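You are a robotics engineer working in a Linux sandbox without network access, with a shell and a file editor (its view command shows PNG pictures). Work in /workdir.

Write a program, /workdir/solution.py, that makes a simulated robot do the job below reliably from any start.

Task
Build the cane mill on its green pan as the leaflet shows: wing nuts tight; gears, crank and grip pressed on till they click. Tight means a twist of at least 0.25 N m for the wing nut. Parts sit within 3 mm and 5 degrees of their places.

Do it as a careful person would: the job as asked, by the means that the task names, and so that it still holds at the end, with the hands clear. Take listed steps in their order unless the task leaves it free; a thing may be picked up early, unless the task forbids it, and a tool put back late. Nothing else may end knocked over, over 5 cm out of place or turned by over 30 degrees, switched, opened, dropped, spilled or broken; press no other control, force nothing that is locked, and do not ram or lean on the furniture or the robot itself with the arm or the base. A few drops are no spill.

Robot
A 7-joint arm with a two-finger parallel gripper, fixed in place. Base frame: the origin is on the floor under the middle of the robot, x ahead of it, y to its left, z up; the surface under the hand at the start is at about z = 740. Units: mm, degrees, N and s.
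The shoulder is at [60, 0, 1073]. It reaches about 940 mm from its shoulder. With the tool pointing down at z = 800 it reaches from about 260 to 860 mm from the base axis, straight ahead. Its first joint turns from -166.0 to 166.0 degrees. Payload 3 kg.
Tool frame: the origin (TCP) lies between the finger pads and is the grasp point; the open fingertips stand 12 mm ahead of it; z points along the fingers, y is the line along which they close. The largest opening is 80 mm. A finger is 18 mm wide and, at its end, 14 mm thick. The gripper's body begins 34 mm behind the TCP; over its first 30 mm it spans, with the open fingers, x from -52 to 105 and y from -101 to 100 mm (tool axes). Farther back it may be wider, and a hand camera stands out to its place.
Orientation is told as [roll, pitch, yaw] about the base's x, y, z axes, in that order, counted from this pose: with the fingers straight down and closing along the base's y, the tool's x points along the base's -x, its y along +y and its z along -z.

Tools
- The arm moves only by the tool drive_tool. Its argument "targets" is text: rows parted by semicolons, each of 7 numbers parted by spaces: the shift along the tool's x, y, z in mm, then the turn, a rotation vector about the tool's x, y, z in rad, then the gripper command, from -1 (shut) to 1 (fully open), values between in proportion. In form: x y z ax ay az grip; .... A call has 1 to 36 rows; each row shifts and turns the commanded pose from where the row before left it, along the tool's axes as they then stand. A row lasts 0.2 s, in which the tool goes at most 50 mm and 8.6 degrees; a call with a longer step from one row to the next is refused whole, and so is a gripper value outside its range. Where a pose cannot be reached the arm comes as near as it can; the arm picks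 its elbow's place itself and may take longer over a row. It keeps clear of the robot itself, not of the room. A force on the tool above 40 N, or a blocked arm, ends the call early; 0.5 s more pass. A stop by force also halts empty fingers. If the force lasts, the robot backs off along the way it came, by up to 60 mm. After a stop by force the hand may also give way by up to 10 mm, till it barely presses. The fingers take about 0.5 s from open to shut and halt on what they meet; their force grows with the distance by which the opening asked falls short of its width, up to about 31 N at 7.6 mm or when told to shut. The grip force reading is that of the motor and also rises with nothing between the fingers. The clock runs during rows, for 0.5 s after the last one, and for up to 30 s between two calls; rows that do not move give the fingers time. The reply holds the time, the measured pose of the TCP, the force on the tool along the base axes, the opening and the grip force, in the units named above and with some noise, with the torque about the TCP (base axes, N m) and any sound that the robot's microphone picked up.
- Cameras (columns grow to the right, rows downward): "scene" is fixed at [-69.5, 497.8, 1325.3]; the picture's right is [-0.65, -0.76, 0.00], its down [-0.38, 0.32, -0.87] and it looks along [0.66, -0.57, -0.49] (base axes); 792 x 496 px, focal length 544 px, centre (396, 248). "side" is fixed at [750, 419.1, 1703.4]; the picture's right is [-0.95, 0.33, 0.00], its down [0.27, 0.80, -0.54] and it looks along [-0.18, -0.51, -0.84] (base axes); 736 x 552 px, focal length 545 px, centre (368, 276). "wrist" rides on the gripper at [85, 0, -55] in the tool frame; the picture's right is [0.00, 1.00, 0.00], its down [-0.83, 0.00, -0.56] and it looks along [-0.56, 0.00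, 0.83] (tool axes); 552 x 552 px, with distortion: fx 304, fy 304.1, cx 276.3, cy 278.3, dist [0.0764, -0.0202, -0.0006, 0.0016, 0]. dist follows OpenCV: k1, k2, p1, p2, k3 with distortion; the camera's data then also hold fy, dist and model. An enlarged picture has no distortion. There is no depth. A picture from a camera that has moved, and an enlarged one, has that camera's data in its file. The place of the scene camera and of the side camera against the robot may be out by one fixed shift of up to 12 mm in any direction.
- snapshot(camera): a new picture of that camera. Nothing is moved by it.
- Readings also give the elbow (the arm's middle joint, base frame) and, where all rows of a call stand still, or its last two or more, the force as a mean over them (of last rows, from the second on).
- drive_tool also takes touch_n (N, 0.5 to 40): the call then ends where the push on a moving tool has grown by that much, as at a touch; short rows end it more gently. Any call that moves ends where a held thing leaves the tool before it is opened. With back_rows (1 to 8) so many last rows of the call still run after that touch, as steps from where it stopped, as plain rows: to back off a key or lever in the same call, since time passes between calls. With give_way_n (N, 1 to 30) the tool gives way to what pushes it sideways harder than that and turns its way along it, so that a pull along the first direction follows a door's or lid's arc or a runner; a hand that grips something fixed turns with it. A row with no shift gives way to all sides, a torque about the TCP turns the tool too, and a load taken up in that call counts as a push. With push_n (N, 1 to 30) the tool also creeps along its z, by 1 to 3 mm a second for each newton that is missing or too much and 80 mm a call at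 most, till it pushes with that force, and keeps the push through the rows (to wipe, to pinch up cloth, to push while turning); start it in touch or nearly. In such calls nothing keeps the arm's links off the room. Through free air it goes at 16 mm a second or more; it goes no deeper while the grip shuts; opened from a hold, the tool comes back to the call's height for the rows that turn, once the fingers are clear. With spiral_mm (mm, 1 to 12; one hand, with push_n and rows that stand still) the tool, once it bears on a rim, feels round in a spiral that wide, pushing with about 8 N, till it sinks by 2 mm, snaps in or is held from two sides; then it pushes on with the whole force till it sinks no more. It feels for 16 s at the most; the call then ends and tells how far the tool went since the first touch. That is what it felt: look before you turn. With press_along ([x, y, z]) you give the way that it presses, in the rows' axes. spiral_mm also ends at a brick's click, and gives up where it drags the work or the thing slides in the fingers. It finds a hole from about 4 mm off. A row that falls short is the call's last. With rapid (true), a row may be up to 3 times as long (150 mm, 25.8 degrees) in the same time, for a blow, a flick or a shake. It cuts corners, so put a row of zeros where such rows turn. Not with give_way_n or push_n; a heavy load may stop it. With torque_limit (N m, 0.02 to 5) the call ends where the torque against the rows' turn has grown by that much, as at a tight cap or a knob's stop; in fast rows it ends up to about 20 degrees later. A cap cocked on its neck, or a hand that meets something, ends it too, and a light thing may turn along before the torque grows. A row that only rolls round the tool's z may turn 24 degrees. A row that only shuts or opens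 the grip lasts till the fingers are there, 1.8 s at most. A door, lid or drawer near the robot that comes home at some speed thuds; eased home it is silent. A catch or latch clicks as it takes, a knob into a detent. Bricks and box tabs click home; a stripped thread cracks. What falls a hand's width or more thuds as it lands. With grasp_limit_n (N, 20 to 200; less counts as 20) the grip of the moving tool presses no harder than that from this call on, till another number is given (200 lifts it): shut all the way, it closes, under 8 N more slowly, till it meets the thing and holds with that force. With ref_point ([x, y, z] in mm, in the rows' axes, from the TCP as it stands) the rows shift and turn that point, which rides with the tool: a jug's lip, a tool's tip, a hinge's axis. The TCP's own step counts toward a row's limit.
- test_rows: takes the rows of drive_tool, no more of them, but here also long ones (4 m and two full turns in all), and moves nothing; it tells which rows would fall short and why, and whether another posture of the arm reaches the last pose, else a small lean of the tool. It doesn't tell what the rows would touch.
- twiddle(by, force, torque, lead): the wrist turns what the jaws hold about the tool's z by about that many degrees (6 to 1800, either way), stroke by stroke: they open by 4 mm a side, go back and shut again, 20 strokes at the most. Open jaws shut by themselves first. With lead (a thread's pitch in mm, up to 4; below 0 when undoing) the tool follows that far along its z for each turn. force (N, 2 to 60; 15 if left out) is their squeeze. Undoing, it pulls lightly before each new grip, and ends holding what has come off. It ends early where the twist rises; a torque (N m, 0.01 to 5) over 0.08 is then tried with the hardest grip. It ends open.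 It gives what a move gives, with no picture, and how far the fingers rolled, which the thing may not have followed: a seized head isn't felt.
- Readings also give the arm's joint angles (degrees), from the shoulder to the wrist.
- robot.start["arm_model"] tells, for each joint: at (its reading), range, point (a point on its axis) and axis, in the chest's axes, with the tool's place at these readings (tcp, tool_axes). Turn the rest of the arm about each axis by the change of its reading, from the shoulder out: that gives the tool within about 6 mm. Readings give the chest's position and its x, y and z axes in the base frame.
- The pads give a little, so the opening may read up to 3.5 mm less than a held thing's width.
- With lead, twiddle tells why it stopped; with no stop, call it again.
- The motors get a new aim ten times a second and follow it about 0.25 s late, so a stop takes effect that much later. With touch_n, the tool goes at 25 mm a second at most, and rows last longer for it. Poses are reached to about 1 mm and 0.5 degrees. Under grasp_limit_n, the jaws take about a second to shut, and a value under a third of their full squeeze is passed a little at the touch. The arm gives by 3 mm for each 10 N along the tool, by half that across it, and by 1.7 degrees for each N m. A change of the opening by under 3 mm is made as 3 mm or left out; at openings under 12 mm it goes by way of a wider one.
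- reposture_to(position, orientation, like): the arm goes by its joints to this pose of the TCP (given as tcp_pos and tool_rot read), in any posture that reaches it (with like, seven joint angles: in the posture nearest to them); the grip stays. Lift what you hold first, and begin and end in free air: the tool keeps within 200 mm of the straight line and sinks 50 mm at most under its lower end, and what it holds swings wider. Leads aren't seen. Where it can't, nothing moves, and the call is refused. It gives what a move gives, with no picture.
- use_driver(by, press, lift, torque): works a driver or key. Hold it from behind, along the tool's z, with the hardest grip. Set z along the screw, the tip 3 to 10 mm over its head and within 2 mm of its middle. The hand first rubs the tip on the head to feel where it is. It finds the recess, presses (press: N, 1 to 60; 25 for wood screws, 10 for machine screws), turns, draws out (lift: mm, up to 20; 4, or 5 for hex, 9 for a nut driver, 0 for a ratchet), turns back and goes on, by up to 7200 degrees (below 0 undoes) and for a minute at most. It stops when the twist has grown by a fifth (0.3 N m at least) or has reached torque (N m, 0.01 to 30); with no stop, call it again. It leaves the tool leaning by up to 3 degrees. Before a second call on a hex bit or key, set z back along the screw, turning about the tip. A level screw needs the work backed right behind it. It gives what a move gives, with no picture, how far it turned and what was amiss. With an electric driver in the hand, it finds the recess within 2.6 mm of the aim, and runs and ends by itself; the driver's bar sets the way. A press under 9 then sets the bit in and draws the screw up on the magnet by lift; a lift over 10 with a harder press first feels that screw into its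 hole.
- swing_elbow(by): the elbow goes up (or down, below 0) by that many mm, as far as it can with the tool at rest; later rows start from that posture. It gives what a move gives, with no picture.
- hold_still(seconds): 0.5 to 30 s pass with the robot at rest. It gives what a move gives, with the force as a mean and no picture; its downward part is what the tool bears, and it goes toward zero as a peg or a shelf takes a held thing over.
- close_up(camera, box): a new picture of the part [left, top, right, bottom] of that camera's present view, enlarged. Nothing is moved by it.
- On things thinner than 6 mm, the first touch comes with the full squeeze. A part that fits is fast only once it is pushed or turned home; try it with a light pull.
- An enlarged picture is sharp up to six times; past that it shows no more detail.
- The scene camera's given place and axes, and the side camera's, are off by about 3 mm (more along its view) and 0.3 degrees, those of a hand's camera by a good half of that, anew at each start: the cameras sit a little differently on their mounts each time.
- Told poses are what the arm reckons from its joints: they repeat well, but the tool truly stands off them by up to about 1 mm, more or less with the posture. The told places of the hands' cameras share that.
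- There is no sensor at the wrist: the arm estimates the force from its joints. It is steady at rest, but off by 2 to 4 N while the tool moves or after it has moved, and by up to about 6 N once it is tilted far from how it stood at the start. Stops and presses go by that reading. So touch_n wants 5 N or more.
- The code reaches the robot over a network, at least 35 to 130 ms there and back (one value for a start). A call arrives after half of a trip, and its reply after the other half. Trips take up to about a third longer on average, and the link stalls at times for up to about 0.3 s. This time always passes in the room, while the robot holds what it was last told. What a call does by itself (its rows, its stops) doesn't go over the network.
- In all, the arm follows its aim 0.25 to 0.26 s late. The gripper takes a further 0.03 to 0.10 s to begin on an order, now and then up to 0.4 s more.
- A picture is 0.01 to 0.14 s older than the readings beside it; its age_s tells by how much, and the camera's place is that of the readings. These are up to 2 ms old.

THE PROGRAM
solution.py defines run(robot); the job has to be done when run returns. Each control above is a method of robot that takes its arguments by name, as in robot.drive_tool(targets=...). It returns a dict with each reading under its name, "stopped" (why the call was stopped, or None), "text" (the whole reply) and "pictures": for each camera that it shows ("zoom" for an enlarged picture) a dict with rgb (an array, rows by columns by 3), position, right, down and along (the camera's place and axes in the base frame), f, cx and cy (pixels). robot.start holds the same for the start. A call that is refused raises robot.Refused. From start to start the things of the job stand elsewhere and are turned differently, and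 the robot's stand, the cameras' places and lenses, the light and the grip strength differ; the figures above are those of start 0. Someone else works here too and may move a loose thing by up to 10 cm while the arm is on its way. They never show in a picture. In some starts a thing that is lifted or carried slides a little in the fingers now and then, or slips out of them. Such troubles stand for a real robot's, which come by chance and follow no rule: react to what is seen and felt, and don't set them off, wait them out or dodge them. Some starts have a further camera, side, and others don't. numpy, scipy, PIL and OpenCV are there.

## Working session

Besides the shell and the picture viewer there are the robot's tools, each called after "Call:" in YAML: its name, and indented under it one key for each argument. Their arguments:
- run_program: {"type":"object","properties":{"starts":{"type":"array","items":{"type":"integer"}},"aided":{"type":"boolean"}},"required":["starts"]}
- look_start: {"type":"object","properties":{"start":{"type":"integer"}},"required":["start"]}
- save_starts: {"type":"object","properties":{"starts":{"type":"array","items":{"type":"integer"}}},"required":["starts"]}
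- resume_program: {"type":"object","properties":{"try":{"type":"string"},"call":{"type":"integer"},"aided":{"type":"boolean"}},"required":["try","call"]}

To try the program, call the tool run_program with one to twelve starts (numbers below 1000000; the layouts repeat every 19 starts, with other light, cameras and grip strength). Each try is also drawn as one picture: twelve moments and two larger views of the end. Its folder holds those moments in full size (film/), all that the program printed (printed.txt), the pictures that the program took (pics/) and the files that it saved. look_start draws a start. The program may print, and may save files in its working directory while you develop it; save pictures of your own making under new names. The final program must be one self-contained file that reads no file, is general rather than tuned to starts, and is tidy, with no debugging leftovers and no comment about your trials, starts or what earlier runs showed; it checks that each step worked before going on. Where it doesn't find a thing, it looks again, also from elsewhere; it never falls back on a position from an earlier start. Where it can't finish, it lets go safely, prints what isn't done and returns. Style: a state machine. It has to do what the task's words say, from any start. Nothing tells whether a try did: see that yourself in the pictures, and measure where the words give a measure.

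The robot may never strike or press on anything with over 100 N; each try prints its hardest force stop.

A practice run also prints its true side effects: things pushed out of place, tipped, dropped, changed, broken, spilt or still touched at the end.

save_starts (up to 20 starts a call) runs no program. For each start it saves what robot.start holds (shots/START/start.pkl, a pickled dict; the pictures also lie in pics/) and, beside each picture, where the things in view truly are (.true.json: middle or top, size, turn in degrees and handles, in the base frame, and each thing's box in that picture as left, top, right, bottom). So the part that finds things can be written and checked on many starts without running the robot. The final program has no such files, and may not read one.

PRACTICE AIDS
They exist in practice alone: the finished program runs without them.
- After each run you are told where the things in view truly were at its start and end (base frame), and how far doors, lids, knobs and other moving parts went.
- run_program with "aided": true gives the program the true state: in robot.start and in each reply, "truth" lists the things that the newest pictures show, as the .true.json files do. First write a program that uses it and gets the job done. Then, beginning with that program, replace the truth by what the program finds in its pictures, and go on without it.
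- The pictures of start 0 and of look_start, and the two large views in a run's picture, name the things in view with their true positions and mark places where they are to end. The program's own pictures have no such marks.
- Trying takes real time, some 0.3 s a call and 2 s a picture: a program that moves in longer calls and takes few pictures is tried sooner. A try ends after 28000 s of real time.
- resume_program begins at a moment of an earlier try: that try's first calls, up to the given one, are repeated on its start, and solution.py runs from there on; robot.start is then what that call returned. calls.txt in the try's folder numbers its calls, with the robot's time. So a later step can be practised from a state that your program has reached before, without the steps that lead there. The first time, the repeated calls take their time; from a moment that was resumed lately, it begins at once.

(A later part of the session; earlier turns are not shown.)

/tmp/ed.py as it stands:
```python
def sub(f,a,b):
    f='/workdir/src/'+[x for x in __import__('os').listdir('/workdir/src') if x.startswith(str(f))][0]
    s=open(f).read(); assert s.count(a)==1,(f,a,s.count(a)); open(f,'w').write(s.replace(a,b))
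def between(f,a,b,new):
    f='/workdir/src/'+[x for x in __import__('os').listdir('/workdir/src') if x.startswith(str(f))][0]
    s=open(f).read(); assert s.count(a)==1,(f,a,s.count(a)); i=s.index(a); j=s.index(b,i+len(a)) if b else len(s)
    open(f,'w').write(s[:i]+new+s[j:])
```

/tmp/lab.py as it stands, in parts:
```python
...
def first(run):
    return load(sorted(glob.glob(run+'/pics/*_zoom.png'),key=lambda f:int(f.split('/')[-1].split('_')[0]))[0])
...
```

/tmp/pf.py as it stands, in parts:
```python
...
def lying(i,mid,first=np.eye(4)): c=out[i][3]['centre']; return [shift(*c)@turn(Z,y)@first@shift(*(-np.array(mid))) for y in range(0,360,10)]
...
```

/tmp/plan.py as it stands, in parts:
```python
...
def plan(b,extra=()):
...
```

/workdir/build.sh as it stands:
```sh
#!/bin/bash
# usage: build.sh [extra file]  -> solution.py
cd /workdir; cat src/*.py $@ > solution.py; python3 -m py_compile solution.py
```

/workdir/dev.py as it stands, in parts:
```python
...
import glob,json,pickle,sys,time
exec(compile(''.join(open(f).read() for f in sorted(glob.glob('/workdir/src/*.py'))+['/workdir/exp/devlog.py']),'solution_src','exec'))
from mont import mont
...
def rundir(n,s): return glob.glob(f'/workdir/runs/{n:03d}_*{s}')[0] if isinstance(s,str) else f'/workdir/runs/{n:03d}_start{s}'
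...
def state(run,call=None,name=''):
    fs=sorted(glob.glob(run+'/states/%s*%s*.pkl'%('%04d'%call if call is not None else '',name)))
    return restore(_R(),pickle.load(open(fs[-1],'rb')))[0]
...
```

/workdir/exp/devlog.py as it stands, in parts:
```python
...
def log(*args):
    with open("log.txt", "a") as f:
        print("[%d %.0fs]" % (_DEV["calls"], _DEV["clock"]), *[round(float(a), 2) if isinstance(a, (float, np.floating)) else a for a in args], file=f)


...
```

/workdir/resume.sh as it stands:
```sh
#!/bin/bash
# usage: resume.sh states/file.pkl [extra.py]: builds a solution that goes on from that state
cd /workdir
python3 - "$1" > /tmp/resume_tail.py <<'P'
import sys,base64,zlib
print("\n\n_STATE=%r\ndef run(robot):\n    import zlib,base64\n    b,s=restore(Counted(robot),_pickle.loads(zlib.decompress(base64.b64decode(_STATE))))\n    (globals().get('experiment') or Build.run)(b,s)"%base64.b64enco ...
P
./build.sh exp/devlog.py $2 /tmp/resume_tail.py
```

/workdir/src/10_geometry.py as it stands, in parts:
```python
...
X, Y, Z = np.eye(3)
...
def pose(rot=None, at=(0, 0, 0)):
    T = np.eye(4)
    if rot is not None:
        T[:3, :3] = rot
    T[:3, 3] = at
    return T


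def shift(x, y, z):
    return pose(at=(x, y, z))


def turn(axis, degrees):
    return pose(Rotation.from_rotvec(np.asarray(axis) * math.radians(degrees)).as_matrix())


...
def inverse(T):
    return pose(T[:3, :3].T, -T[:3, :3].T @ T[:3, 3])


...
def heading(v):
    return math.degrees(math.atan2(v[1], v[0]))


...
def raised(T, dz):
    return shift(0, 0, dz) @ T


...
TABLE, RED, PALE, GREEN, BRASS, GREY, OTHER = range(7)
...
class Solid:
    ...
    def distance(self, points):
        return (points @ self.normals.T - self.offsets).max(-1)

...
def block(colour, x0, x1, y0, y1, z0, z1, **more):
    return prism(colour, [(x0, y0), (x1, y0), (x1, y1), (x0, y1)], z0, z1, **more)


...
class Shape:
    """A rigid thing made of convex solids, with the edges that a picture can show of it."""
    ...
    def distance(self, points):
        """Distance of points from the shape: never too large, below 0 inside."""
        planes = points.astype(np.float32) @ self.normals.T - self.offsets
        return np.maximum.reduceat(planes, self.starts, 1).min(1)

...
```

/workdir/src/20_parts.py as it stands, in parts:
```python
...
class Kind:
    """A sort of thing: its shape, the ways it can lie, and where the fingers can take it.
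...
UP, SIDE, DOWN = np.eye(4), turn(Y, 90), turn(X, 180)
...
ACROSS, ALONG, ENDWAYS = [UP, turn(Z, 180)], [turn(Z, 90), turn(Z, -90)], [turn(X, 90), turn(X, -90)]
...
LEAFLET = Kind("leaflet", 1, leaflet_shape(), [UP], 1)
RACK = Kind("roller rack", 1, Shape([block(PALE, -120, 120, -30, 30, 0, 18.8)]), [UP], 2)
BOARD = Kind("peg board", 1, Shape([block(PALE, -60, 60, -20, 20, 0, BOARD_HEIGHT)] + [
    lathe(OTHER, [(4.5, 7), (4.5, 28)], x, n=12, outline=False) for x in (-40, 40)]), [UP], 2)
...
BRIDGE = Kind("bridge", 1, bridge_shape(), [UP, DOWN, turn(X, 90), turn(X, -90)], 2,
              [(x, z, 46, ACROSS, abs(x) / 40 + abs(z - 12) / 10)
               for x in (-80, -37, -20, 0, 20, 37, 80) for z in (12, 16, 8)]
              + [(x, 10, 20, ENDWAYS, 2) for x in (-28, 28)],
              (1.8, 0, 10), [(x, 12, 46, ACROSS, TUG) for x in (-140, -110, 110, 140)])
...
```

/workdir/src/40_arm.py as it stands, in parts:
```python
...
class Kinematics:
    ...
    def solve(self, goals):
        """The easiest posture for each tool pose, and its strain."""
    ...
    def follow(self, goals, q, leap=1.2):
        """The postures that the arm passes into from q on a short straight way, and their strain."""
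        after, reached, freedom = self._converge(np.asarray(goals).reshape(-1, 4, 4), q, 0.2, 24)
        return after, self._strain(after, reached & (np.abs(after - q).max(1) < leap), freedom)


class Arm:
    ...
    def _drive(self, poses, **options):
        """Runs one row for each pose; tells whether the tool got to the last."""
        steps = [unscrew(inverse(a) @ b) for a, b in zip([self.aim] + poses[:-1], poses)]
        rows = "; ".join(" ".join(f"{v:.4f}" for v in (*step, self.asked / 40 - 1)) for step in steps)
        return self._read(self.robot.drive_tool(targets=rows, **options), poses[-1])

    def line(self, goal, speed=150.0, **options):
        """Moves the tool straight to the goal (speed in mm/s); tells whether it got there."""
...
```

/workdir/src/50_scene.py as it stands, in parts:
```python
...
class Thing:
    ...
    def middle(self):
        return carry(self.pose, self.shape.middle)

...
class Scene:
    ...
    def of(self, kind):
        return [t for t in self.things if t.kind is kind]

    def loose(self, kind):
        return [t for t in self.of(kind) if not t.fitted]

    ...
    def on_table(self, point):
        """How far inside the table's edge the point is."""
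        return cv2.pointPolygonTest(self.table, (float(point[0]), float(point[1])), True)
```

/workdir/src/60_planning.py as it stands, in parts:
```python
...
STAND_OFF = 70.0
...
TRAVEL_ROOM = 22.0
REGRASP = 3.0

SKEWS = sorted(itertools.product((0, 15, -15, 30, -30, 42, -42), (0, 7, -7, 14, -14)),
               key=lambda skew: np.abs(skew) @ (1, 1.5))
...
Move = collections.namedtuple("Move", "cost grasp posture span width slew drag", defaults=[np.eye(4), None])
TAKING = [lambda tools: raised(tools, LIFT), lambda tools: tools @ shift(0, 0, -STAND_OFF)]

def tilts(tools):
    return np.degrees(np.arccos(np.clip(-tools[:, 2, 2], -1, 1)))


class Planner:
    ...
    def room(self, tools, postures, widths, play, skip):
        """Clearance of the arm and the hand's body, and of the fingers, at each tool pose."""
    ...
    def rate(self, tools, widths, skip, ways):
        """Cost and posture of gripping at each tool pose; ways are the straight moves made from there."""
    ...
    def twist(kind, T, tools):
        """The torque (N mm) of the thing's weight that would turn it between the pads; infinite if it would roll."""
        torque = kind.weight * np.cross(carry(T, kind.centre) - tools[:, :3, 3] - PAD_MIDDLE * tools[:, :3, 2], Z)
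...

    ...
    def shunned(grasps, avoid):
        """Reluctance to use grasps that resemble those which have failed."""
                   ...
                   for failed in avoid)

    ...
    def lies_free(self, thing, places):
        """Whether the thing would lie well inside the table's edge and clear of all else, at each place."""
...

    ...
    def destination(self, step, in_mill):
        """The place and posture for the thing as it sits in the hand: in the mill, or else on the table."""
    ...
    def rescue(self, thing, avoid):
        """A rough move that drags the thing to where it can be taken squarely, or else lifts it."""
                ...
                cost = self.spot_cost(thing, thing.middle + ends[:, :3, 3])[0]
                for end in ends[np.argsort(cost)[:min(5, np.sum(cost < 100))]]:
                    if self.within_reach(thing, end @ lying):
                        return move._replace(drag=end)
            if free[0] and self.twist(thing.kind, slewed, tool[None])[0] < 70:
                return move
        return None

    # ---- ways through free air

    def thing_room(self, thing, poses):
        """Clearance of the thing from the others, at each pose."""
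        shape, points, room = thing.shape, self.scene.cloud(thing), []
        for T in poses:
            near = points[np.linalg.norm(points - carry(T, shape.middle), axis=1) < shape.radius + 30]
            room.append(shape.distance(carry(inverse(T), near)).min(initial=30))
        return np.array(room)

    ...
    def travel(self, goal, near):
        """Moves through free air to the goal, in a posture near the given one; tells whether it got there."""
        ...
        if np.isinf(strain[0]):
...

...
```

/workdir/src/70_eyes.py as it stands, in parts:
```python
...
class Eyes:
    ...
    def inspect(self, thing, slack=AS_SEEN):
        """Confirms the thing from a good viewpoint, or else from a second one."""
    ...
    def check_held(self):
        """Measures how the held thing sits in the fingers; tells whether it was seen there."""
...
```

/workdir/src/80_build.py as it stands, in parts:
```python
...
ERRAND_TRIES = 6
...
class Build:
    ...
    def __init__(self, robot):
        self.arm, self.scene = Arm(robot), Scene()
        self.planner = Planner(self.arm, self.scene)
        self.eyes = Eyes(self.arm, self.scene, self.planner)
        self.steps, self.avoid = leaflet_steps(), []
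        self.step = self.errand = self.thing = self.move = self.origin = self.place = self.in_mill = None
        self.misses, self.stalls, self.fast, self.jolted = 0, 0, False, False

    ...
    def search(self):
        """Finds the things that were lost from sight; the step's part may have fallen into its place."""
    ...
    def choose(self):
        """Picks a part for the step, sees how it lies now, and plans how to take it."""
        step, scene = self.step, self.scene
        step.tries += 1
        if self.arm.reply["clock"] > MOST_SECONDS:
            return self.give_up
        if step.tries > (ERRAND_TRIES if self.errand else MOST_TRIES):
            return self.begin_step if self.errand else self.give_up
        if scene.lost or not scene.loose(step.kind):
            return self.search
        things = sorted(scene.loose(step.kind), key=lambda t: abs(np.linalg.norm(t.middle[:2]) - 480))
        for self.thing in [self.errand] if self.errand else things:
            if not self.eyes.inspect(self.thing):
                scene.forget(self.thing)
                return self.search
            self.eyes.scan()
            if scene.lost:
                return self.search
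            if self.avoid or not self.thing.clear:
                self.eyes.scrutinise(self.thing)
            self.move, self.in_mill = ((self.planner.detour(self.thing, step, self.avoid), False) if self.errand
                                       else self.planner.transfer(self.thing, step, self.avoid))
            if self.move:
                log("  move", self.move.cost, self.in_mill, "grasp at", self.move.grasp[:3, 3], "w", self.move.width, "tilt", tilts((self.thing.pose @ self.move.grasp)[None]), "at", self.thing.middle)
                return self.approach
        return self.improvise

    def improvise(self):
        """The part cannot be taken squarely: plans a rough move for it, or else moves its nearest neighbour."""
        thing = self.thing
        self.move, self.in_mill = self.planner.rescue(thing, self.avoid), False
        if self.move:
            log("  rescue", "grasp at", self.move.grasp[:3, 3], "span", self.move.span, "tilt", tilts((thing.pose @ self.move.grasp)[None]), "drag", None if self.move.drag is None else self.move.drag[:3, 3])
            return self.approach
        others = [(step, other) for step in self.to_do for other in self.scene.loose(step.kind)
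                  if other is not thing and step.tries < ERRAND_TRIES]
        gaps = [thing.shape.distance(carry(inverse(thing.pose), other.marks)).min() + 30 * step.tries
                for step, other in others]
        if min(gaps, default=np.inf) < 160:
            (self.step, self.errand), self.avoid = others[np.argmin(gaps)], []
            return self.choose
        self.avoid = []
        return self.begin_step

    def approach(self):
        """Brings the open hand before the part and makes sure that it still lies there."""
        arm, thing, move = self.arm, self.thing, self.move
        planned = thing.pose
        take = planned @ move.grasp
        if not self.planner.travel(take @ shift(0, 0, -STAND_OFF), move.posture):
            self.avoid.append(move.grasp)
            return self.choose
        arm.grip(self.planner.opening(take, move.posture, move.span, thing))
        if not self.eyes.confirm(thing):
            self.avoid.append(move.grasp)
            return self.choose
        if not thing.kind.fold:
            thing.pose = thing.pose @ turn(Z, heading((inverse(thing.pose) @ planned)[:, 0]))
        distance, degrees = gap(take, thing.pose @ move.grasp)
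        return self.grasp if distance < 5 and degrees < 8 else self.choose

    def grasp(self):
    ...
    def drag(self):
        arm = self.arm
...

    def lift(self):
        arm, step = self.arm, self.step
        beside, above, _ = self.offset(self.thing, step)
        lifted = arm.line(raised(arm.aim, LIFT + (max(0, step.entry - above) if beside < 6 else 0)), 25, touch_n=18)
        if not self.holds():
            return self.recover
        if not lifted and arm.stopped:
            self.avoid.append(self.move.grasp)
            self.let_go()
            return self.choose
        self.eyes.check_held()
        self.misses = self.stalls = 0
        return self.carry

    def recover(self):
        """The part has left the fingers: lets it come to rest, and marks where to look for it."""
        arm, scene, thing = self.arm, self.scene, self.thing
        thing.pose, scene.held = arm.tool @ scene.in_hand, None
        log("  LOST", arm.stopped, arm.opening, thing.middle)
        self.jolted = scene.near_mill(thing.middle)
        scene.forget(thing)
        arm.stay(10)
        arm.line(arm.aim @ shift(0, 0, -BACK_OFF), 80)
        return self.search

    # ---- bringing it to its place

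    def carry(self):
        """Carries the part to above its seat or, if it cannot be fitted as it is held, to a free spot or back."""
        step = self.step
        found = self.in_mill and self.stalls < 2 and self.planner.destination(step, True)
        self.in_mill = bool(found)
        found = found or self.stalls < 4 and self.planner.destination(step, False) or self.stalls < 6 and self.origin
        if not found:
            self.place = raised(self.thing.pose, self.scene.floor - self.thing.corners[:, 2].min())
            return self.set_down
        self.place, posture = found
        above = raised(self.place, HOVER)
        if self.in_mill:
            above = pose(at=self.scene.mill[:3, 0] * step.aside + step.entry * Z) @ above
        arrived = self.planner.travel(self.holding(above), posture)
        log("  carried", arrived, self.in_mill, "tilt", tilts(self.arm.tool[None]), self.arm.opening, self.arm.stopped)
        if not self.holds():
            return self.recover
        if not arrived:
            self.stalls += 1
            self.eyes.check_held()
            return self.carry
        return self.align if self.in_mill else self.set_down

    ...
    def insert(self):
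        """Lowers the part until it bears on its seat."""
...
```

```bash
cd /workdir; ./resume.sh runs/036_start70/states/0244_improvise.pkl; cat exp/devlog.py | head -70; ls runs/033_start63/states | sed -n 1,30p | tr '\n' ' '
```

```text
import pickle as _pickle, time as _time
np.set_printoptions(precision=1, suppress=True, linewidth=200)
_DEV = {"calls": 0, "clock": 0.0, "truth": None}


def log(*args):
    with open("log.txt", "a") as f:
        print("[%d %.0fs]" % (_DEV["calls"], _DEV["clock"]), *[round(float(a), 2) if isinstance(a, (float, np.floating)) else a for a in args], file=f)


class Counted:
    def __init__(self, robot):
        self._robot, self.start, self.Refused = robot, robot.start, robot.Refused

    def __getattr__(self, name):
        def call(**kw):
            _DEV["calls"] += 1
            try:
                r = getattr(self._robot, name)(**kw)
            except self.Refused as e:
                _DEV["calls"] -= 1
                log("REFUSED", name, str(e)[:200], np.round(kw.get("position", [])), np.round(kw.get("like", [])))
                raise
            _DEV["clock"] = r.get("clock", _DEV["clock"])
            _DEV["truth"] = r.get("truth", _DEV["truth"])
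            if name == "close_up" and "truth" in r:
                with open("truth.pkl", "ab") as f:
                    _pickle.dump((_DEV["calls"], r["truth"]), f)
            with open("replies.txt", "a") as f:
                print("==", _DEV["calls"], name, {k: v for k, v in kw.items() if k != "targets"}, len(kw.get("targets", "").split(";")), "\n", r["text"], file=f)
            return r
        return call


def checkpoint(b, state):
    import os
    os.makedirs("states", exist_ok=True)
    ix = {id(t): i for i, t in enumerate(b.scene.things)}
    skip = ("arm", "scene", "planner", "eyes", "steps", "thing", "move", "step", "errand")
    d = dict(state=state.__name__, things=[(t.kind.name, {k: v for k, v in vars(t).items() if k not in ("kind", "shape", "picture")}) for t in b.scene.things],
             scene={k: v for k, v in vars(b.scene).items() if k not in ("things", "held", "lost")}, held=ix.get(id(b.scene.held)),
             lost=[(k.name, p) for k, p in b.scene.lost], thing=ix.get(id(b.thing)), errand=ix.get(id(b.errand)), step=b.steps.index(b.step) if b.step else None,
             steps=[(ix.get(id(s.thing)), s.tries, s.detours, s.seat) for s in b.steps], move=tuple(b.move) if b.move else None,
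             build={k: v for k, v in vars(b).items() if k not in skip}, tint=b.eyes.tint, calls=_DEV["calls"],
             arm={k: v for k, v in vars(b.arm).items() if k not in ("robot", "kinematics", "lens", "reply")},
             reply={k: v for k, v in b.arm.reply.items() if k != "pictures"},
             lens={**b.arm.lens, "rgb": np.zeros((b.arm.lens["rgb"].shape[0], 1, 3), np.uint8)}, kin=vars(b.arm.kinematics))
    _pickle.dump(d, open("states/%04d_%s.pkl" % (_DEV["calls"], state.__name__), "wb"))
    if _DEV.get("stop") == state.__name__:
        raise _Stop


class _Stop(Exception):
    pass


def restore(robot, d):
    kinds = {k.name: k for k in KINDS + [LEAFLET]}
    arm = Arm.__new__(Arm); vars(arm).update(d["arm"]); arm.robot, arm.lens, arm.reply = robot, d["lens"], d["reply"]
    arm.kinematics = Kinematics.__new__(Kinematics); vars(arm.kinematics).update(d["kin"])
    real = globals()["Arm"]; globals()["Arm"] = lambda robot: arm
    b = Build(robot); globals()["Arm"] = real
    for name, v in d["things"]:
        t = Thing(kinds[name], v["pose"]); vars(t).update(v); b.scene.things.append(t)
    vars(b.scene).update(d["scene"]); vars(b).update(d["build"]); b.eyes.tint = d["tint"]
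    thing = lambda i: None if i is None else b.scene.things[i]
    b.scene.held, b.thing, b.scene.lost = thing(d["held"]), thing(d["thing"]), [(kinds[k], p) for k, p in d.get("lost", [])]
    for s, v in zip(b.steps, d.get("steps", [])):
0000_find_mill.pkl 0003_survey.pkl 0061_begin_step.pkl 0061_choose.pkl 0061_locate_seat.pkl 0065_approach.pkl 0069_choose.pkl 0073_search.pkl 0076_choose.pkl 0086_choose.pkl 0086_improvise.pkl 0089_approach.pkl 0093_grasp.pkl 0097_lift.pkl 0099_carry.pkl 0102_set_down.pkl 0105_leave.pkl 0107_begin_step.pkl 0107_choose.pkl 0107_locate_seat.pkl 0110_begin_step.pkl 0110_choose.pkl 0110_improvise.pkl 0110_locate_seat.pkl 0113_begin_step.pkl 0113_choose.pkl 0113_improvise.pkl 0113_locate_seat.pkl 0116_begin_step.pkl 0116_choose.pkl 
```

Call:
resume_program:
  try: "036_start70"
  call: 244
  aided: true

```text
start 70: the program ran to its end; ended at 1352 s after 600 calls; force stops 0; side effects: none; picture: runs/037_start70/film.png
truly, at the start (base frame, mm): side roller middle [817.0, 458.0, 810.0], turned -128.0 degrees; side roller middle [764.0, 403.0, 767.0], turned -90.0 degrees; drive roller middle [367.0, 283.0, 822.0], turned 29.0 degrees; spacer sleeve middle [469.0, 442.0, 796.0], turned -108.0 degrees; spacer sleeve middle [444.0, 366.0, 796.0], turned -108.0 degrees; mill bridge middle [615.0, -293.0, 750.0], turned -89.0 degrees; juice strainer middle [391.0, 107.0, 756.0], turned 113.0 degrees; wing nut middle [734.0, 271.0, 751.0], turned 15.0 degrees; wing nut middle [447.0, 534.0, 751.0], turned 148.0 degrees; brass gear middle [713.0, -134.0, 754.0], turned -176.0 degrees; steel gear middle [706.0, 98.0, 752.0], turned 21.0 degrees; steel gear middle [443.0, -224.0, 752.0], turned -32.0 degrees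; mill crank middle [545.0, -304.0, 752.0], turned -87.0 degrees; crank grip middle [786.0, -206.0, 754.0], turned -175.0 degrees
truly, at the end (base frame, mm): side roller middle [582.0, 44.0, 852.0], turned -11.0 degrees; side roller middle [582.0, 156.0, 852.0], turned 37.0 degrees; drive roller middle [582.0, 99.0, 865.0], turned -80.0 degrees; spacer sleeve middle [582.0, -26.0, 828.0], turned -79.0 degrees; spacer sleeve middle [582.0, 224.0, 828.0], turned -79.0 degrees; mill bridge middle [583.0, 100.0, 886.0], turned 90.0 degrees; juice strainer middle [511.0, 99.0, 786.0], turned 124.0 degrees; wing nut middle [582.0, -25.0, 907.0], turned -131.0 degrees; wing nut middle [582.0, 225.0, 907.0], turned -20.0 degrees; brass gear middle [582.0, 99.0, 911.0], turned -157.0 degrees; steel gear middle [583.0, 44.0, 910.0], turned -24.0 degrees; steel gear middle [582.0, 155.0, 910.0], turned -88.0 degrees; mill crank middle [583.0, 45.0, 946.0], turned -90.0 degrees; crank grip middle [584.0, -12.0, 966.0], turned 149.0 degrees
Done.
```

```bash
cd /workdir; cp -r src /tmp/src_before_rake; python3 - <<'P'
import sys; sys.path.insert(0,'/tmp')
from ed import *
import re
sub('20','''RACK = Kind("roller rack", 1, Shape([block(PALE, -120, 120, -30, 30, 0, 18.8)]), [UP], 2)
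''','''RACK = Kind("roller rack", 1, Shape([block(PALE, -120, 120, -30, 30, 0, 18.8)]), [UP], 2,
            [(x, 12, 60, ACROSS, 0) for x in (-40, 0, 40)], (1.6, 0, 9))
''')
f='/workdir/src/40_arm.py'; s=open(f).read().replace('_drive(','drive('); open(f,'w').write(s)
sub('60','''    # ---- ways through free air
''','''    def strokes(self, thing, rake, flat):
        """Ways of pushing the thing toward the robot over bare table with the rake's side, the best first.

        Each has the frames that the rake passes, in which it lies along x at flat, and the thing's pose after it.
        """
        scene, kept, found = self.scene, self.scene.things, []
        scene.things = [other for other in kept if other not in (thing, rake)]
        tip, flank, _ = carry(flat, rake.shape.corners).max(0)
        for side, slant, curl in itertools.product((1, -1), range(20, 81, 10), (0, 4, 8)):
            start = shift(*thing.middle[:2], scene.floor + 3) @ turn(Z, heading(thing.middle) + side * slant)
            way = np.array([start @ np.linalg.matrix_power(shift(0, 20 * side, 0) @ turn(Z, curl * side), k)
                            for k in range(11)])
            depths = side * carry(inverse(start), thing.corners)[:, 1]
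            frames = way @ shift(40 - tip, side * (depths.min() - flank - 10), 0)
            pushed, far = way @ inverse(start) @ thing.pose, np.linalg.norm(way[:, :2, 3], axis=1)
            free = (self.thing_room(rake, frames @ flat) > 8) & self.lies_free(thing, pushed) & (far > FAR - 100)
            count = np.minimum.accumulate(free).sum()
            if count and far[count - 1] < far[0] - 20:
                found.append((far[count - 1] + np.ptp(depths) / 2 - slant / 4, frames[:count], pushed[count - 1]))
        scene.things = kept
        return [stroke[1:] for stroke in sorted(found, key=lambda stroke: stroke[0])]

    def sweep(self, thing, rake, lying, grasps, widths):
        """The best stroke that the arm can make with one of the grasps on the rake, which lay at lying."""
        frame = shift(*carry(lying, rake.shape.middle)[:2], self.scene.floor) @ turn(Z, heading(lying[:, 0]))
        holds = inverse(frame) @ lying @ grasps
        holds = np.where(holds[:, :1, 2:3] > 0, holds, turn(Z, 180) @ holds)
        for frames, outcome in self.strokes(thing, rake, inverse(frame) @ lying):
            cost, postures = self.rate(frames[0] @ holds, widths, rake, [lambda tools: raised(tools, STAND_OFF)])
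            for i in np.argsort(cost)[:min(4, np.isfinite(cost).sum())]:
                tools = frames @ holds[i]
                passed, strain = self.kinematics.follow(tools, np.tile(postures[i], (len(tools), 1)), 2.4)
                body, fingers = self.room(tools, passed, np.full(len(tools), widths[i]), 0, rake)
                if np.all(np.isfinite(strain) & (body > 3) & (fingers > 0.7)):
                    return Sweep(i, list(tools), postures[i], outcome)
        return None

    def raking_move(self, thing, rake, avoid):
        """A move that takes the rake with a leaning hand, so that it can be swept behind the distant thing."""
        grasps, widths, _ = rake.kind.grasps
        tools = rake.pose @ grasps
        apt = ((tilts(tools) > 20) & (np.abs(tools[:, 2, 1]) < 0.1) & (self.twist(rake.kind, rake.pose, tools) < 70)
               & (self.shunned(grasps, avoid) < 1 + 0 * widths))
        grasps, widths = grasps[apt], widths[apt]
        cost, postures = self.rate(tools[apt], widths, rake, TAKING)
        i = np.flatnonzero(np.isfinite(cost))
        sweep = len(i) and self.sweep(thing, rake, rake.pose, grasps[i], widths[i])
        if not sweep:
            return None
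        k = i[sweep.index]
        return Move(cost[k], grasps[k], postures[k], widths[k], widths[k])

    # ---- ways through free air
''')
sub('60','''TAKING = [''','''Sweep = collections.namedtuple("Sweep", "index tools posture outcome")
TAKING = [''')
sub('60','''REGRASP = 3.0
''','''REGRASP = 3.0
FAR = 880.0
''')
P
cat > /tmp/a.py <<'P'
import sys,time; sys.path.insert(0,'/tmp'); from c import *
b=state(rundir(33,63),86,'improvise')
t=b.thing; print(t.middle,t.pose.round(2)[:3,2])
for rake in b.scene.loose(BRIDGE)+b.scene.of(RACK):
    t0=time.time()
    print(rake.kind.name,rake.middle,heading(rake.pose[:,0]))
    m=b.planner.raking_move(t,rake,[])
    print(time.time()-t0, m and (m.cost,m.grasp[:3,3],tilts((rake.pose@m.grasp)[None])))
    if m:
        s=b.planner.sweep(t,rake,rake.pose,m.grasp[None],np.array([m.width])); print([T[:3,3].round() for T in s.tools], s.outcome[:3,3])
print([(x.kind.name,x.middle.round()) for x in b.scene.things])
P
python3 /tmp/a.py; cat /tmp/plan.py
```

```text
[786.99 601.93 754.19] [-0.  0.  1.]
bridge [ 826.33 -320.6   748.47] 106.34833509777567
8.955971240997314 None
roller rack [694.85 380.24 748.05] 90.16476967845372
3.0511324405670166 None
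[('base', array([610.,  50., 827.])), ('leaflet', array([941.,  90., 869.])), ('crank', array([ 519., -130.,  751.])), ('side roller', array([756., 131., 809.])), ('grip', array([ 440., -181.,  753.])), ('peg board', array([545., 356., 753.])), ('steel gear', array([ 381., -283.,  751.])), ('steel gear', array([ 540., -258.,  751.])), ('brass gear', array([ 622., -439.,  753.])), ('sleeve', array([539., 319., 788.])), ('sleeve', array([561., 396., 790.])), ('side roller', array([429., 312., 809.])), ('drive roller', array([756., 216., 822.])), ('wing nut', array([599., 574., 750.])), ('wing nut', array([436., 383., 750.])), ('bridge', array([ 826., -321.,  748.])), ('roller rack', array([695., 380., 748.])), ('strainer', array([787., 602., 754.]))]
import sys; sys.path.insert(0,'/tmp'); from c import *
def plan(b,extra=()):
    im=np.full((700,700,3),255,np.uint8)
    px=lambda p:np.round(np.column_stack([350-np.asarray(p)[:,1]*.33,520-np.asarray(p)[:,0]*.33])).astype(np.int32)
    cv2.polylines(im,[px(b.scene.table[:,0])],True,(0,150,0),1)
    for q in px(b.scene.cloud(None,False)): cv2.circle(im,tuple(map(int,q)),1,(0,0,0),-1)
    cv2.circle(im,(350,520),5,(255,0,0),-1)
    for pts,col in extra:
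        for q in px(pts): cv2.circle(im,tuple(map(int,q)),2,col,-1)
    return im
if __name__=='__main__':
  ims=[]
  for run,c in (('runs/032_start52',367),('runs/032_start54',281)):
    b=state(run,c,'set_down'); t=b.thing
    sp=np.array(b.planner.free_spots(t)); print(sp,b.planner.spot_cost(t,sp),[b.scene.on_table(p) for p in sp],b.place[:3,3])
    ims.append(plan(b,[(sp,(0,0,255)),(carry(b.place,t.shape.skin(12)),(255,0,255))]))
  mont(ims,2,700)
```

```bash
cd /workdir; cat > /tmp/a.py <<'P'
import sys,time; sys.path.insert(0,'/tmp'); from c import *
from plan import plan
b=state(rundir(33,63),86,'improvise')
t=b.thing; P=b.planner
ex=[]
print(b.scene.on_table(t.middle))
for rake in b.scene.loose(BRIDGE)+b.scene.of(RACK):
    grasps,widths,_=rake.kind.grasps; tools=rake.pose@grasps
    apt=((tilts(tools) > 20) & (np.abs(tools[:, 2, 1]) < 0.1) & (P.twist(rake.kind, rake.pose, tools) < 70))
    cost,_=P.rate(tools[apt],widths[apt],rake,TAKING)
    print(rake.kind.name,apt.sum(),np.isfinite(cost).sum(), sorted(set(tilts(tools[apt][np.isfinite(cost)]).round())), sorted(set(tilts(tools[apt]).round())))
    frame = shift(*rake.middle[:2], b.scene.floor) @ turn(Z, heading(rake.pose[:, 0]))
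    S=P.strokes(t,rake,inverse(frame)@rake.pose)
    print(len(S),[(len(f),round(heading(f[0][:,0])-heading(t.middle)),int(np.linalg.norm(o[:2,3]))) for f,o in S])
    for f,o in S: ex.append((o[None,:3,3],(0,0,255)))
cv2.imwrite('tmp/a.png',plan(b,ex))
P
python3 /tmp/a.py
```

```text
123.09662528704109
bridge 242 6 [np.float64(22.0), np.float64(30.0)] [np.float64(22.0), np.float64(23.0), np.float64(30.0), np.float64(150.0), np.float64(157.0), np.float64(158.0), np.float64(165.0), np.float64(172.0), np.float64(173.0), np.float64(180.0)]
29 [(9, 50, 842), (8, 70, 853), (8, 60, 857), (7, -80, 871), (7, 80, 871), (7, 80, 872), (7, 70, 874), (8, 40, 871), (7, 60, 879), (6, -80, 893), (6, 80, 893), (6, -70, 892), (7, 50, 889), (6, 70, 897), (5, -80, 912), (7, -40, 902), (5, -70, 913), (7, -30, 904), (5, -70, 916), (5, -60, 915), (6, -40, 911), (5, -60, 918), (5, -60, 922), (5, 60, 922), (5, -50, 921), (6, 40, 919), (5, -50, 925), (4, -50, 945), (4, 50, 945)]
roller rack 62 9 [np.float64(22.0), np.float64(23.0), np.float64(30.0)] [np.float64(22.0), np.float64(23.0), np.float64(30.0), np.float64(37.0), np.float64(38.0), np.float64(45.0), np.float64(142.0), np.float64(143.0), np.float64(150.0), np.float64(157.0), np.float64(158.0), np.float64(165.0), np.float64(172.0), np.float64(173.0), np.float64(180.0)]
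36 [(11, -80, 797), (11, 80, 797), (11, -70, 794), (11, -60, 800), (11, -60, 807), (10, 80, 814), (11, -50, 807), (10, 70, 814), (11, 70, 815), (11, -40, 813), (10, 60, 822), (11, 80, 829), (10, -70, 826), (9, -80, 833), (11, -30, 825), (10, -50, 832), (9, 50, 842), (8, -80, 860), (8, 70, 860), (8, 60, 860), (8, 60, 872), (9, 30, 865), (8, 50, 870), (7, -70, 879), (9, 50, 874), (8, 40, 871), (10, 30, 872), (8, 40, 885), (10, 40, 885), (11, 20, 883), (9, 20, 883), (6, -60, 905), (7, -40, 902), (9, 30, 921), (4, -50, 945), (8, 20, 952)]
```

View /workdir/tmp/a.png

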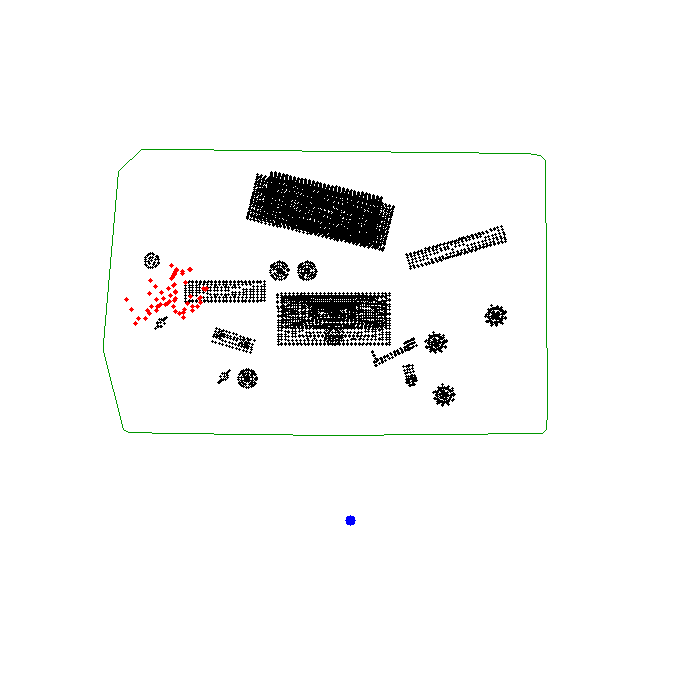

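```bash
cd /workdir; python3 - <<'P'
import glob,re
for f in sorted(glob.glob('runs/0[23]*/log.txt')):
    L=open(f).read().split('\n'); kind=None
    for i,l in enumerate(L):
        m=re.search(r'STATE \w+ (.*)',l)
        if m: kind=m[1]
        if kind=='bridge' and ('  move' in l or '  rescue' in l):
            x=re.search(r'grasp at \[\s*(\S+)',l)[1]
            if abs(float(x))>30:
                h=[k for k in L[i:i+30] if ' held ' in k][:3]
                print(f[5:17],x,[re.sub(r'\s+',' ',k.split('held')[1]) for k in h])
P
```

```text
020_start2/l 80.4 [' 0.85 [-0.4 0.1 0. ] [0. 0. 0.]', ' 0.83 [-1.5 -2. 0. ] [-0. -0.1 -0. ]', ' 0.86 [ 0.3 -0. -0.4] [-0. -0. -0.]']
020_start3/l 80.4 [' 0.83 [-0.3 0.1 -0. ] [ 0.1 0.2 -0. ]', ' 0.8 [-1.7 -1.3 0. ] [ 0.1 -0.1 -0.1]', ' 0.82 [-0.4 0.2 -0. ] [ 0.1 -0.1 0. ]']
022_start10/ 37. [' 0.85 [ 0.7 0. -0.3] [-0.1 -0. -0.3]', ' 0.84 [2. 0.3 0.1] [ 0.1 -0.2 0.1]', ' 0.83 [ 0.6 0.1 -0.2] [ 0.1 -0.1 0.1]']
022_start11/ 38.2 []
024_start0/l 37. [' 0.85 [-0.9 0.2 0.1] [ 0.1 -0.1 0. ]', ' 0.86 [-0. 0.1 0.3] [-0. -0. -0.1]', ' 0.84 [ 0.2 0.3 -0.3] [-0. 0. -0.]']
024_start11/ 138.9 [' thing left the tool; the commanded pose is now the measured one [-1.3 1.4 6.4]', ' thing left the tool; the commanded pose is now the measured one 0.0 [ 780.4 -417.9 754.4]']
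024_start11/ -37. [' 0.82 [ 0.9 0.4 -0.2] [0.1 0. 0.1]', ' 0.8 [-0.1 0.2 -0.5] [ 0. 0. -0.]', ' 0.8 [ 0.3 -0. 0.1] [0. 0.1 0. ]']
026_start4/l -37. [' 0.74 [-0.6 -0.2 -0.3] [0. 0.4 0.1]', ' 0.75 [ 0.1 0.4 -4.4] [ 0. 3.3 -0. ]', ' 0.77 [-0. -0.1 -0.1] [ 0. -0.3 -0.1]']
027_start15/ 37. [' 0.85 [ 0.2 0. -0.7] [-0. -0.1 -0.1]', ' 0.85 [ 0.1 0. -0. ] [-0. -0.1 -0. ]', ' 0.8 [ 0. -0. -0.1] [-0. -0.1 -0. ]']
027_start16/ 37. [' thing left the tool; the commanded pose is now the measured one 0.0 [748.9 373.2 785.2]', ' 0.79 [-0.1 -0.4 -0.1] [0. 0.2 0. ]', ' 0.77 [-0.1 0.1 -0.1] [-0. -0.2 -0. ]']
027_start16/ 37. [' 0.79 [-0.1 -0.4 -0.1] [0. 0.2 0. ]', ' 0.77 [-0.1 0.1 -0.1] [-0. -0.2 -0. ]', ' 0.85 [ 0. 0. -0.1] [ 0. -0.2 -0.1]']
028_start19/ -37. [' 0.83 [ 0.6 0. -0.1] [ 0. 0.2 -0. ]', ' 0.84 [ 0. 0.1 -0.1] [-0. -0.1 0. ]', ' 0.82 [-0.1 -0. 0. ] [0. 0.1 0. ]']
029_start29/ 37. [' thing left the tool; the commanded pose is now the measured one 0.0 [ 754.7 -339.4 785.3]', ' 0.86 [ 0.5 0.5 -0.4] [-0. 0. -0.1]', ' 0.84 [ 0.2 0.1 -0.1] [0. 0.1 0. ]']
029_start29/ 37. [' 0.86 [ 0.5 0.5 -0.4] [-0. 0. -0.1]', ' 0.84 [ 0.2 0.1 -0.1] [0. 0.1 0. ]', ' 0.83 [-0. -0.1 0.2] [ 0. -0. 0.]']
030_start34/ 37. [' 0.86 [ 0.3 0.2 -0.4] [-0. -0.1 -0. ]', ' 0.86 [-0.1 0.2 -2.6] [ 0. -1.9 0. ]', ' 0.86 [-0.1 -0.1 -0. ] [-0. -0.2 0. ]']
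030_start35/ 37. [' 0.87 [ 0.1 0.1 -0.1] [-0. -0.2 -0. ]', ' 0.87 [-0.3 0.2 -0.2] [ 0. 0.2 -0. ]', ' 0.85 [-0. -0. 0.] [0. 0. 0.1]']
030_start38/ 37. [' 0.86 [ 0. 0.5 -0.4] [ 0. -0.2 -0. ]', ' 0.86 [-0. -0. -0.1] [ 0. 0.1 -0. ]', ' 0.85 [-0. -0. -0.] [-0. -0. 0.]']
032_start53/ 37. [' 0.86 [-0.2 0. -0.2] [ 0. -0.2 0.1]', ' 0.86 [-0.1 0.1 -0.1] [-0. 0.1 0. ]', ' 0.82 [-0.1 -0. -0.1] [-0. -0.2 -0. ]']
032_start54/ 37. [' 0.62 [-0.3 -0.3 0. ] [0. 0.1 0.1]', ' 0.61 [-0.1 -0. 0. ] [ 0. -0.1 0. ]', ' 0.6 [-0.2 0.4 8.2] [-0.1 11.9 0.1]']
032_start54/ 37. [' 0.62 [-0.3 -0.3 0. ] [0. 0.1 0.1]', ' 0.61 [-0.1 -0. 0. ] [ 0. -0.1 0. ]', ' 0.6 [-0.2 0.4 8.2] [-0.1 11.9 0.1]']
032_start57/ -37. [' 0.85 [ 0.5 -0. -0.4] [0. 0.3 0.1]', ' 0.85 [ 0.1 0.2 -0.2] [-0. -0.1 0.1]', ' 0.81 [-0.1 -0.1 -0. ] [-0. 0.1 -0. ]']
033_start54/ 37. [' 0.86 [ 0.1 -0.2 -0.4] [ 0. -0.1 -0. ]', ' 0.86 [-0.1 0.1 -0.1] [-0. 0. -0.]', ' 0.85 [-0.1 0.1 -0.2] [ 0. -0. 0.]']
033_start59/ 37. [' 0.85 [ 0.9 -0.2 -0.1] [-0.1 -0. -0.1]', ' 0.86 [-0.1 -0. 0. ] [ 0. -0.1 -0.1]', ' 0.84 [ 0. 0.1 -0.1] [0. 0.2 0.1]']
036_start67/ 37. [' 0.87 [-0.2 0.3 0.1] [ 0. -0.1 0. ]', ' thing left the tool; the commanded pose is now the measured one', ' thing left the tool; the commanded pose is now the measured one 0.0 [ 703.4 -333. 816.3]']
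036_start72/ -37. [' 0.86 [-0. 0. -0.2] [-0. 0.2 0.1]', ' 0.85 [-0.2 0. -0. ] [ 0. 0. -0.]', ' 0.82 [-0.1 0.1 -0.2] [-0. 0.2 0.1]']
036_start73/ 37. [' 0.86 [-0.4 -0.5 -0.2] [ 0.1 -0.1 0.1]', ' 0.84 [-0.2 0.4 -0.3] [0. 0.3 0. ]', ' 0.81 [-0.1 0. -0.1] [-0. 0.1 -0. ]']
```

```bash
cd /workdir; python3 - <<'P'
import sys; sys.path.insert(0,'/tmp')
from ed import *
sub('20','for x in (-40, 0, 40)], (1.6, 0, 9))','for x in (-75, -40, 40, 75)], (1.6, 0, 9))')
between('60','''        grasps, widths, _ = rake.kind.grasps
''','''        i = np.flatnonzero(np.isfinite(cost))
        sweep''','''        grasps, widths, reluctance = rake.kind.grasps
        tools = rake.pose @ grasps
        apt = ((np.abs(tilts(tools) - 40) < 20) & (np.abs(tools[:, 2, 1]) < 0.1) & (self.shunned(grasps, avoid) < 1)
               & (grasps[:, 0, 2] * grasps[:, 0, 3] < -10))
        grasps, widths = grasps[apt], widths[apt]
        cost, postures = self.rate(tools[apt], widths, rake, TAKING)
''')
sub('60','grasps, widths, reluctance = rake.kind.grasps','grasps, widths, _ = rake.kind.grasps')
P
cat > /tmp/a.py <<'P'
import sys,time; sys.path.insert(0,'/tmp'); from c import *
b=state(rundir(33,63),86,'improvise')
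t=b.thing; print(t.middle,t.pose.round(2)[:3,2])
for rake in b.scene.loose(BRIDGE)+b.scene.of(RACK):
    t0=time.time()
    m=b.planner.raking_move(t,rake,[])
    print(rake.kind.name,time.time()-t0, m and (m.cost,m.grasp[:3,3],tilts((rake.pose@m.grasp)[None])))
    if m:
        s=b.planner.sweep(t,rake,rake.pose,m.grasp[None],np.array([m.width])); print([T[:3,3].round() for T in s.tools], s.outcome[:3,3])
P
python3 /tmp/a.py
```

```text
[786.99 601.93 754.19] [-0.  0.  1.]
bridge 7.482666492462158 None
roller rack 2.5082249641418457 None
```

```bash
cd /workdir; cat > /tmp/a.py <<'P'
import sys,time; sys.path.insert(0,'/tmp'); from c import *
b=state(rundir(33,63),86,'improvise')
t=b.thing; P=b.planner
for rake in b.scene.loose(BRIDGE)+b.scene.of(RACK):
    grasps,widths,_=rake.kind.grasps; tools=rake.pose@grasps
    apt = ((np.abs(tilts(tools) - 40) < 20) & (np.abs(tools[:, 2, 1]) < 0.1) & (grasps[:, 0, 2] * grasps[:, 0, 3] < -10))
    grasps,widths=grasps[apt],widths[apt]
    cost,_=P.rate(tools[apt],widths,rake,TAKING)
    desc=lambda m: sorted(set((int(g[0,3]+3*g[0,2]+.5*np.sign(g[0,3])),int(round(a))) for g,a in zip(grasps[m],tilts(tools[apt][m]))))
    print(rake.kind.name,apt.sum(),desc(np.isfinite(cost)),desc(~np.isfinite(cost)))
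    frame = shift(*rake.middle[:2], b.scene.floor) @ turn(Z, heading(rake.pose[:, 0]))
    holds = inverse(frame) @ rake.pose @ grasps
    holds = np.where(holds[:, :1, 2:3] > 0, holds, turn(Z, 180) @ holds)
    for f,o in P.strokes(t,rake,inverse(frame)@rake.pose):
        q,s=P.kinematics.solve(f[0]@holds)
        c2,_=P.rate(f[0]@holds,widths,rake,[lambda tools: raised(tools, STAND_OFF)])
        if np.isfinite(s).any(): print(len(f),round(heading(f[0][:,0])-heading(t.middle)),int(np.linalg.norm(o[:2,3])),desc(np.isfinite(s)),desc(np.isfinite(c2)))
P
python3 /tmp/a.py
```

```text
bridge 50 [] [(-80, 23), (-80, 30), (-80, 38), (-80, 45), (-80, 53), (-37, 23), (-37, 30), (-20, 30), (20, 30), (37, 22), (37, 30), (80, 22), (80, 30), (80, 37), (80, 45), (80, 52)]
8 40 871 [(-80, 30), (-80, 38), (-80, 45), (-80, 53), (80, 30), (80, 37), (80, 45), (80, 52)] [(-80, 30), (80, 30)]
7 -40 902 [(-80, 53), (80, 52)] []
7 -30 904 [(-80, 23), (-80, 30), (-80, 38), (-80, 45), (-80, 53), (-37, 30), (37, 30), (80, 22), (80, 30), (80, 37), (80, 45), (80, 52)] [(-37, 30), (37, 30)]
6 -40 911 [(-80, 53), (80, 52)] []
6 40 919 [(-80, 30), (-80, 38), (-80, 45), (-80, 53), (80, 30), (80, 37), (80, 45), (80, 52)] [(-80, 30), (80, 30)]
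roller rack 28 [(-40, 23), (-40, 30)] [(-75, 23), (-75, 30), (-75, 38), (-75, 45), (-40, 23), (-40, 30), (-40, 38), (-40, 45), (40, 22), (40, 30), (40, 37), (40, 45), (75, 22), (75, 30), (75, 37), (75, 45)]
11 -30 825 [(-75, 30), (-75, 38), (-75, 45), (75, 30), (75, 37), (75, 45)] [(-75, 30), (-75, 38), (-75, 45), (75, 30), (75, 37), (75, 45)]
9 30 865 [(-75, 23), (-75, 30), (-75, 38), (-75, 45), (-40, 45), (40, 45), (75, 22), (75, 30), (75, 37), (75, 45)] [(-75, 23), (-75, 30), (-75, 38), (-75, 45), (75, 22), (75, 30), (75, 37), (75, 45)]
10 30 872 [(-75, 23), (-75, 30), (-75, 38), (-75, 45), (-40, 45), (40, 45), (75, 22), (75, 30), (75, 37), (75, 45)] [(-75, 23), (-75, 30), (-75, 38), (-75, 45), (75, 22), (75, 30), (75, 37), (75, 45)]
11 20 883 [(-75, 23), (-75, 30), (-75, 38), (-75, 45), (-40, 23), (-40, 30), (-40, 38), (-40, 45), (40, 22), (40, 30), (40, 37), (40, 45), (75, 22), (75, 30), (75, 37), (75, 45)] [(-75, 23), (-75, 30), (-75, 45), (-40, 23), (-40, 30), (40, 22), (40, 30), (75, 22), (75, 30), (75, 45)]
9 20 883 [(-75, 23), (-75, 30), (-75, 38), (-75, 45), (-40, 23), (-40, 30), (-40, 38), (-40, 45), (40, 22), (40, 30), (40, 37), (40, 45), (75, 22), (75, 30), (75, 37), (75, 45)] [(-75, 23), (-75, 30), (-75, 45), (-40, 23), (-40, 30), (40, 22), (40, 30), (75, 22), (75, 30), (75, 45)]
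9 30 921 [(-75, 23), (-75, 30), (-75, 38), (-75, 45), (-40, 45), (40, 45), (75, 22), (75, 30), (75, 37), (75, 45)] [(-75, 23), (-75, 30), (-75, 38), (-75, 45), (75, 22), (75, 30), (75, 37), (75, 45)]
8 20 952 [(-75, 23), (-75, 30), (-75, 38), (-75, 45), (-40, 23), (-40, 30), (-40, 38), (-40, 45), (40, 22), (40, 30), (40, 37), (40, 45), (75, 22), (75, 30), (75, 37), (75, 45)] [(-75, 23), (-75, 30), (-75, 45), (-40, 23), (-40, 30), (40, 22), (40, 30), (75, 22), (75, 30), (75, 45)]
```

```bash
cd /workdir; python3 - <<'P'
import sys; sys.path.insert(0,'/tmp')
from ed import *
between('80','''    def improvise(self):''','''    def approach(self):''','''    def improvise(self):
        """The part cannot be taken squarely: plans a rough move for it, or to rake it in, or to move a neighbour."""
        scene, thing = self.scene, self.thing
        self.move, self.in_mill = self.planner.rescue(thing, self.avoid), False
        if self.move:
            log("  rescue", "grasp at", self.move.grasp[:3, 3], "span", self.move.span, "tilt", tilts((thing.pose @ self.move.grasp)[None]), "drag", None if self.move.drag is None else self.move.drag[:3, 3])
            return self.approach
        bars = [bar for bar in scene.loose(BRIDGE) + scene.of(RACK) if bar is not thing]
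        rake = bars[0] if bars and np.linalg.norm(thing.middle[:2]) > FAR else None
        self.move = rake and self.eyes.inspect(rake) and self.planner.raking_move(thing, rake, self.avoid)
        if self.move:
            log("  rake", rake.kind.name, "grasp at", self.move.grasp[:3, 3], "tilt", tilts((rake.pose @ self.move.grasp)[None]))
            self.thing, self.quarry = rake, thing
            return self.approach
        others = [(step, other) for step in self.to_do for other in scene.loose(step.kind)
                  if other is not thing and step.tries < ERRAND_TRIES]
        gaps = [100 * step.tries if other is rake else
                thing.shape.distance(carry(inverse(thing.pose), other.marks)).min() + 30 * step.tries
                for step, other in others]
        if min(gaps, default=np.inf) < 160:
            (self.step, self.errand), self.avoid = others[np.argmin(gaps)], []
            return self.choose
        self.avoid = []
        return self.begin_step

''')
sub('80','''        self.misses = self.stalls = 0
        return self.carry
''','''        self.misses = self.stalls = 0
        return self.rake if self.quarry else self.carry

    def rake(self):
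        """Pushes the distant part toward the robot with the side of the bar in the hand."""
        arm, bar, quarry = self.arm, self.thing, self.quarry
        sweep = self.planner.sweep(quarry, bar, self.origin[0], inverse(self.scene.in_hand)[None], arm.opening * X[:1])
        if sweep and self.planner.travel(raised(sweep.tools[0], STAND_OFF), sweep.posture) and self.holds():
            if arm.line(sweep.tools[0], 25, touch_n=8):
                arm.drive(sweep.tools, touch_n=15)
                quarry.pose = sweep.outcome
            log("  raked", arm.stopped, arm.force, len(sweep.tools), sweep.outcome[:3, 3])
            arm.line(raised(arm.aim, STAND_OFF), 60)
        if not self.holds():
            return self.recover
        self.eyes.check_held()
        return self.carry
''')
sub('80','arm.opening * X[:1])','np.r_[arm.opening])')
sub('80','''        found = found or self.stalls < 4 and self.planner.destination(step, False) or self.stalls < 6 and self.origin
''','''        found = found or not self.quarry and self.stalls < 4 and self.planner.destination(step, False)
        found = found or self.stalls < 6 and self.origin
''')
sub('80','''        step.tries += 1
        if self.arm''','''        step.tries, self.quarry = step.tries + 1, None
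        if self.arm''')
sub('80','''        self.step = self.errand = self.thing = self.move = self.origin = self.place = self.in_mill = None
''','''        self.step = self.errand = self.quarry = self.thing = self.move = self.origin = self.place = self.in_mill = None
''')
s=open('/workdir/exp/devlog.py').read()
s=s.replace('"move", "step", "errand")','"move", "step", "errand", "quarry")').replace('errand=ix.get(id(b.errand)),','errand=ix.get(id(b.errand)), quarry=ix.get(id(b.quarry)),')
open('/workdir/exp/devlog.py','w').write(s)
P
tail -12 exp/devlog.py
```

```text
        t = Thing(kinds[name], v["pose"]); vars(t).update(v); b.scene.things.append(t)
    vars(b.scene).update(d["scene"]); vars(b).update(d["build"]); b.eyes.tint = d["tint"]
    thing = lambda i: None if i is None else b.scene.things[i]
    b.scene.held, b.thing, b.scene.lost = thing(d["held"]), thing(d["thing"]), [(kinds[k], p) for k, p in d.get("lost", [])]
    for s, v in zip(b.steps, d.get("steps", [])):
        s.thing, s.tries, s.detours, s.seat = thing(v[0]), *v[1:]
    b.errand = thing(d.get("errand"))
    b.step = b.steps[d["step"]] if d.get("step") is not None else next(iter(b.to_do), None)
    m = d["move"]
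    b.move = None if not m else Move(*m) if len(m) > 4 else Move(m[0], m[1], m[3], m[2], m[2])
    _DEV["calls"] = d["calls"]
    return b, getattr(b, d["state"], None)
```

```bash
cd /workdir; sed -i 's/    b.errand = thing(d.get("errand"))/    b.errand, b.quarry = thing(d.get("errand")), thing(d.get("quarry"))/' exp/devlog.py; ./resume.sh runs/033_start63/states/0086_improvise.pkl
```

```text
(no output)
```

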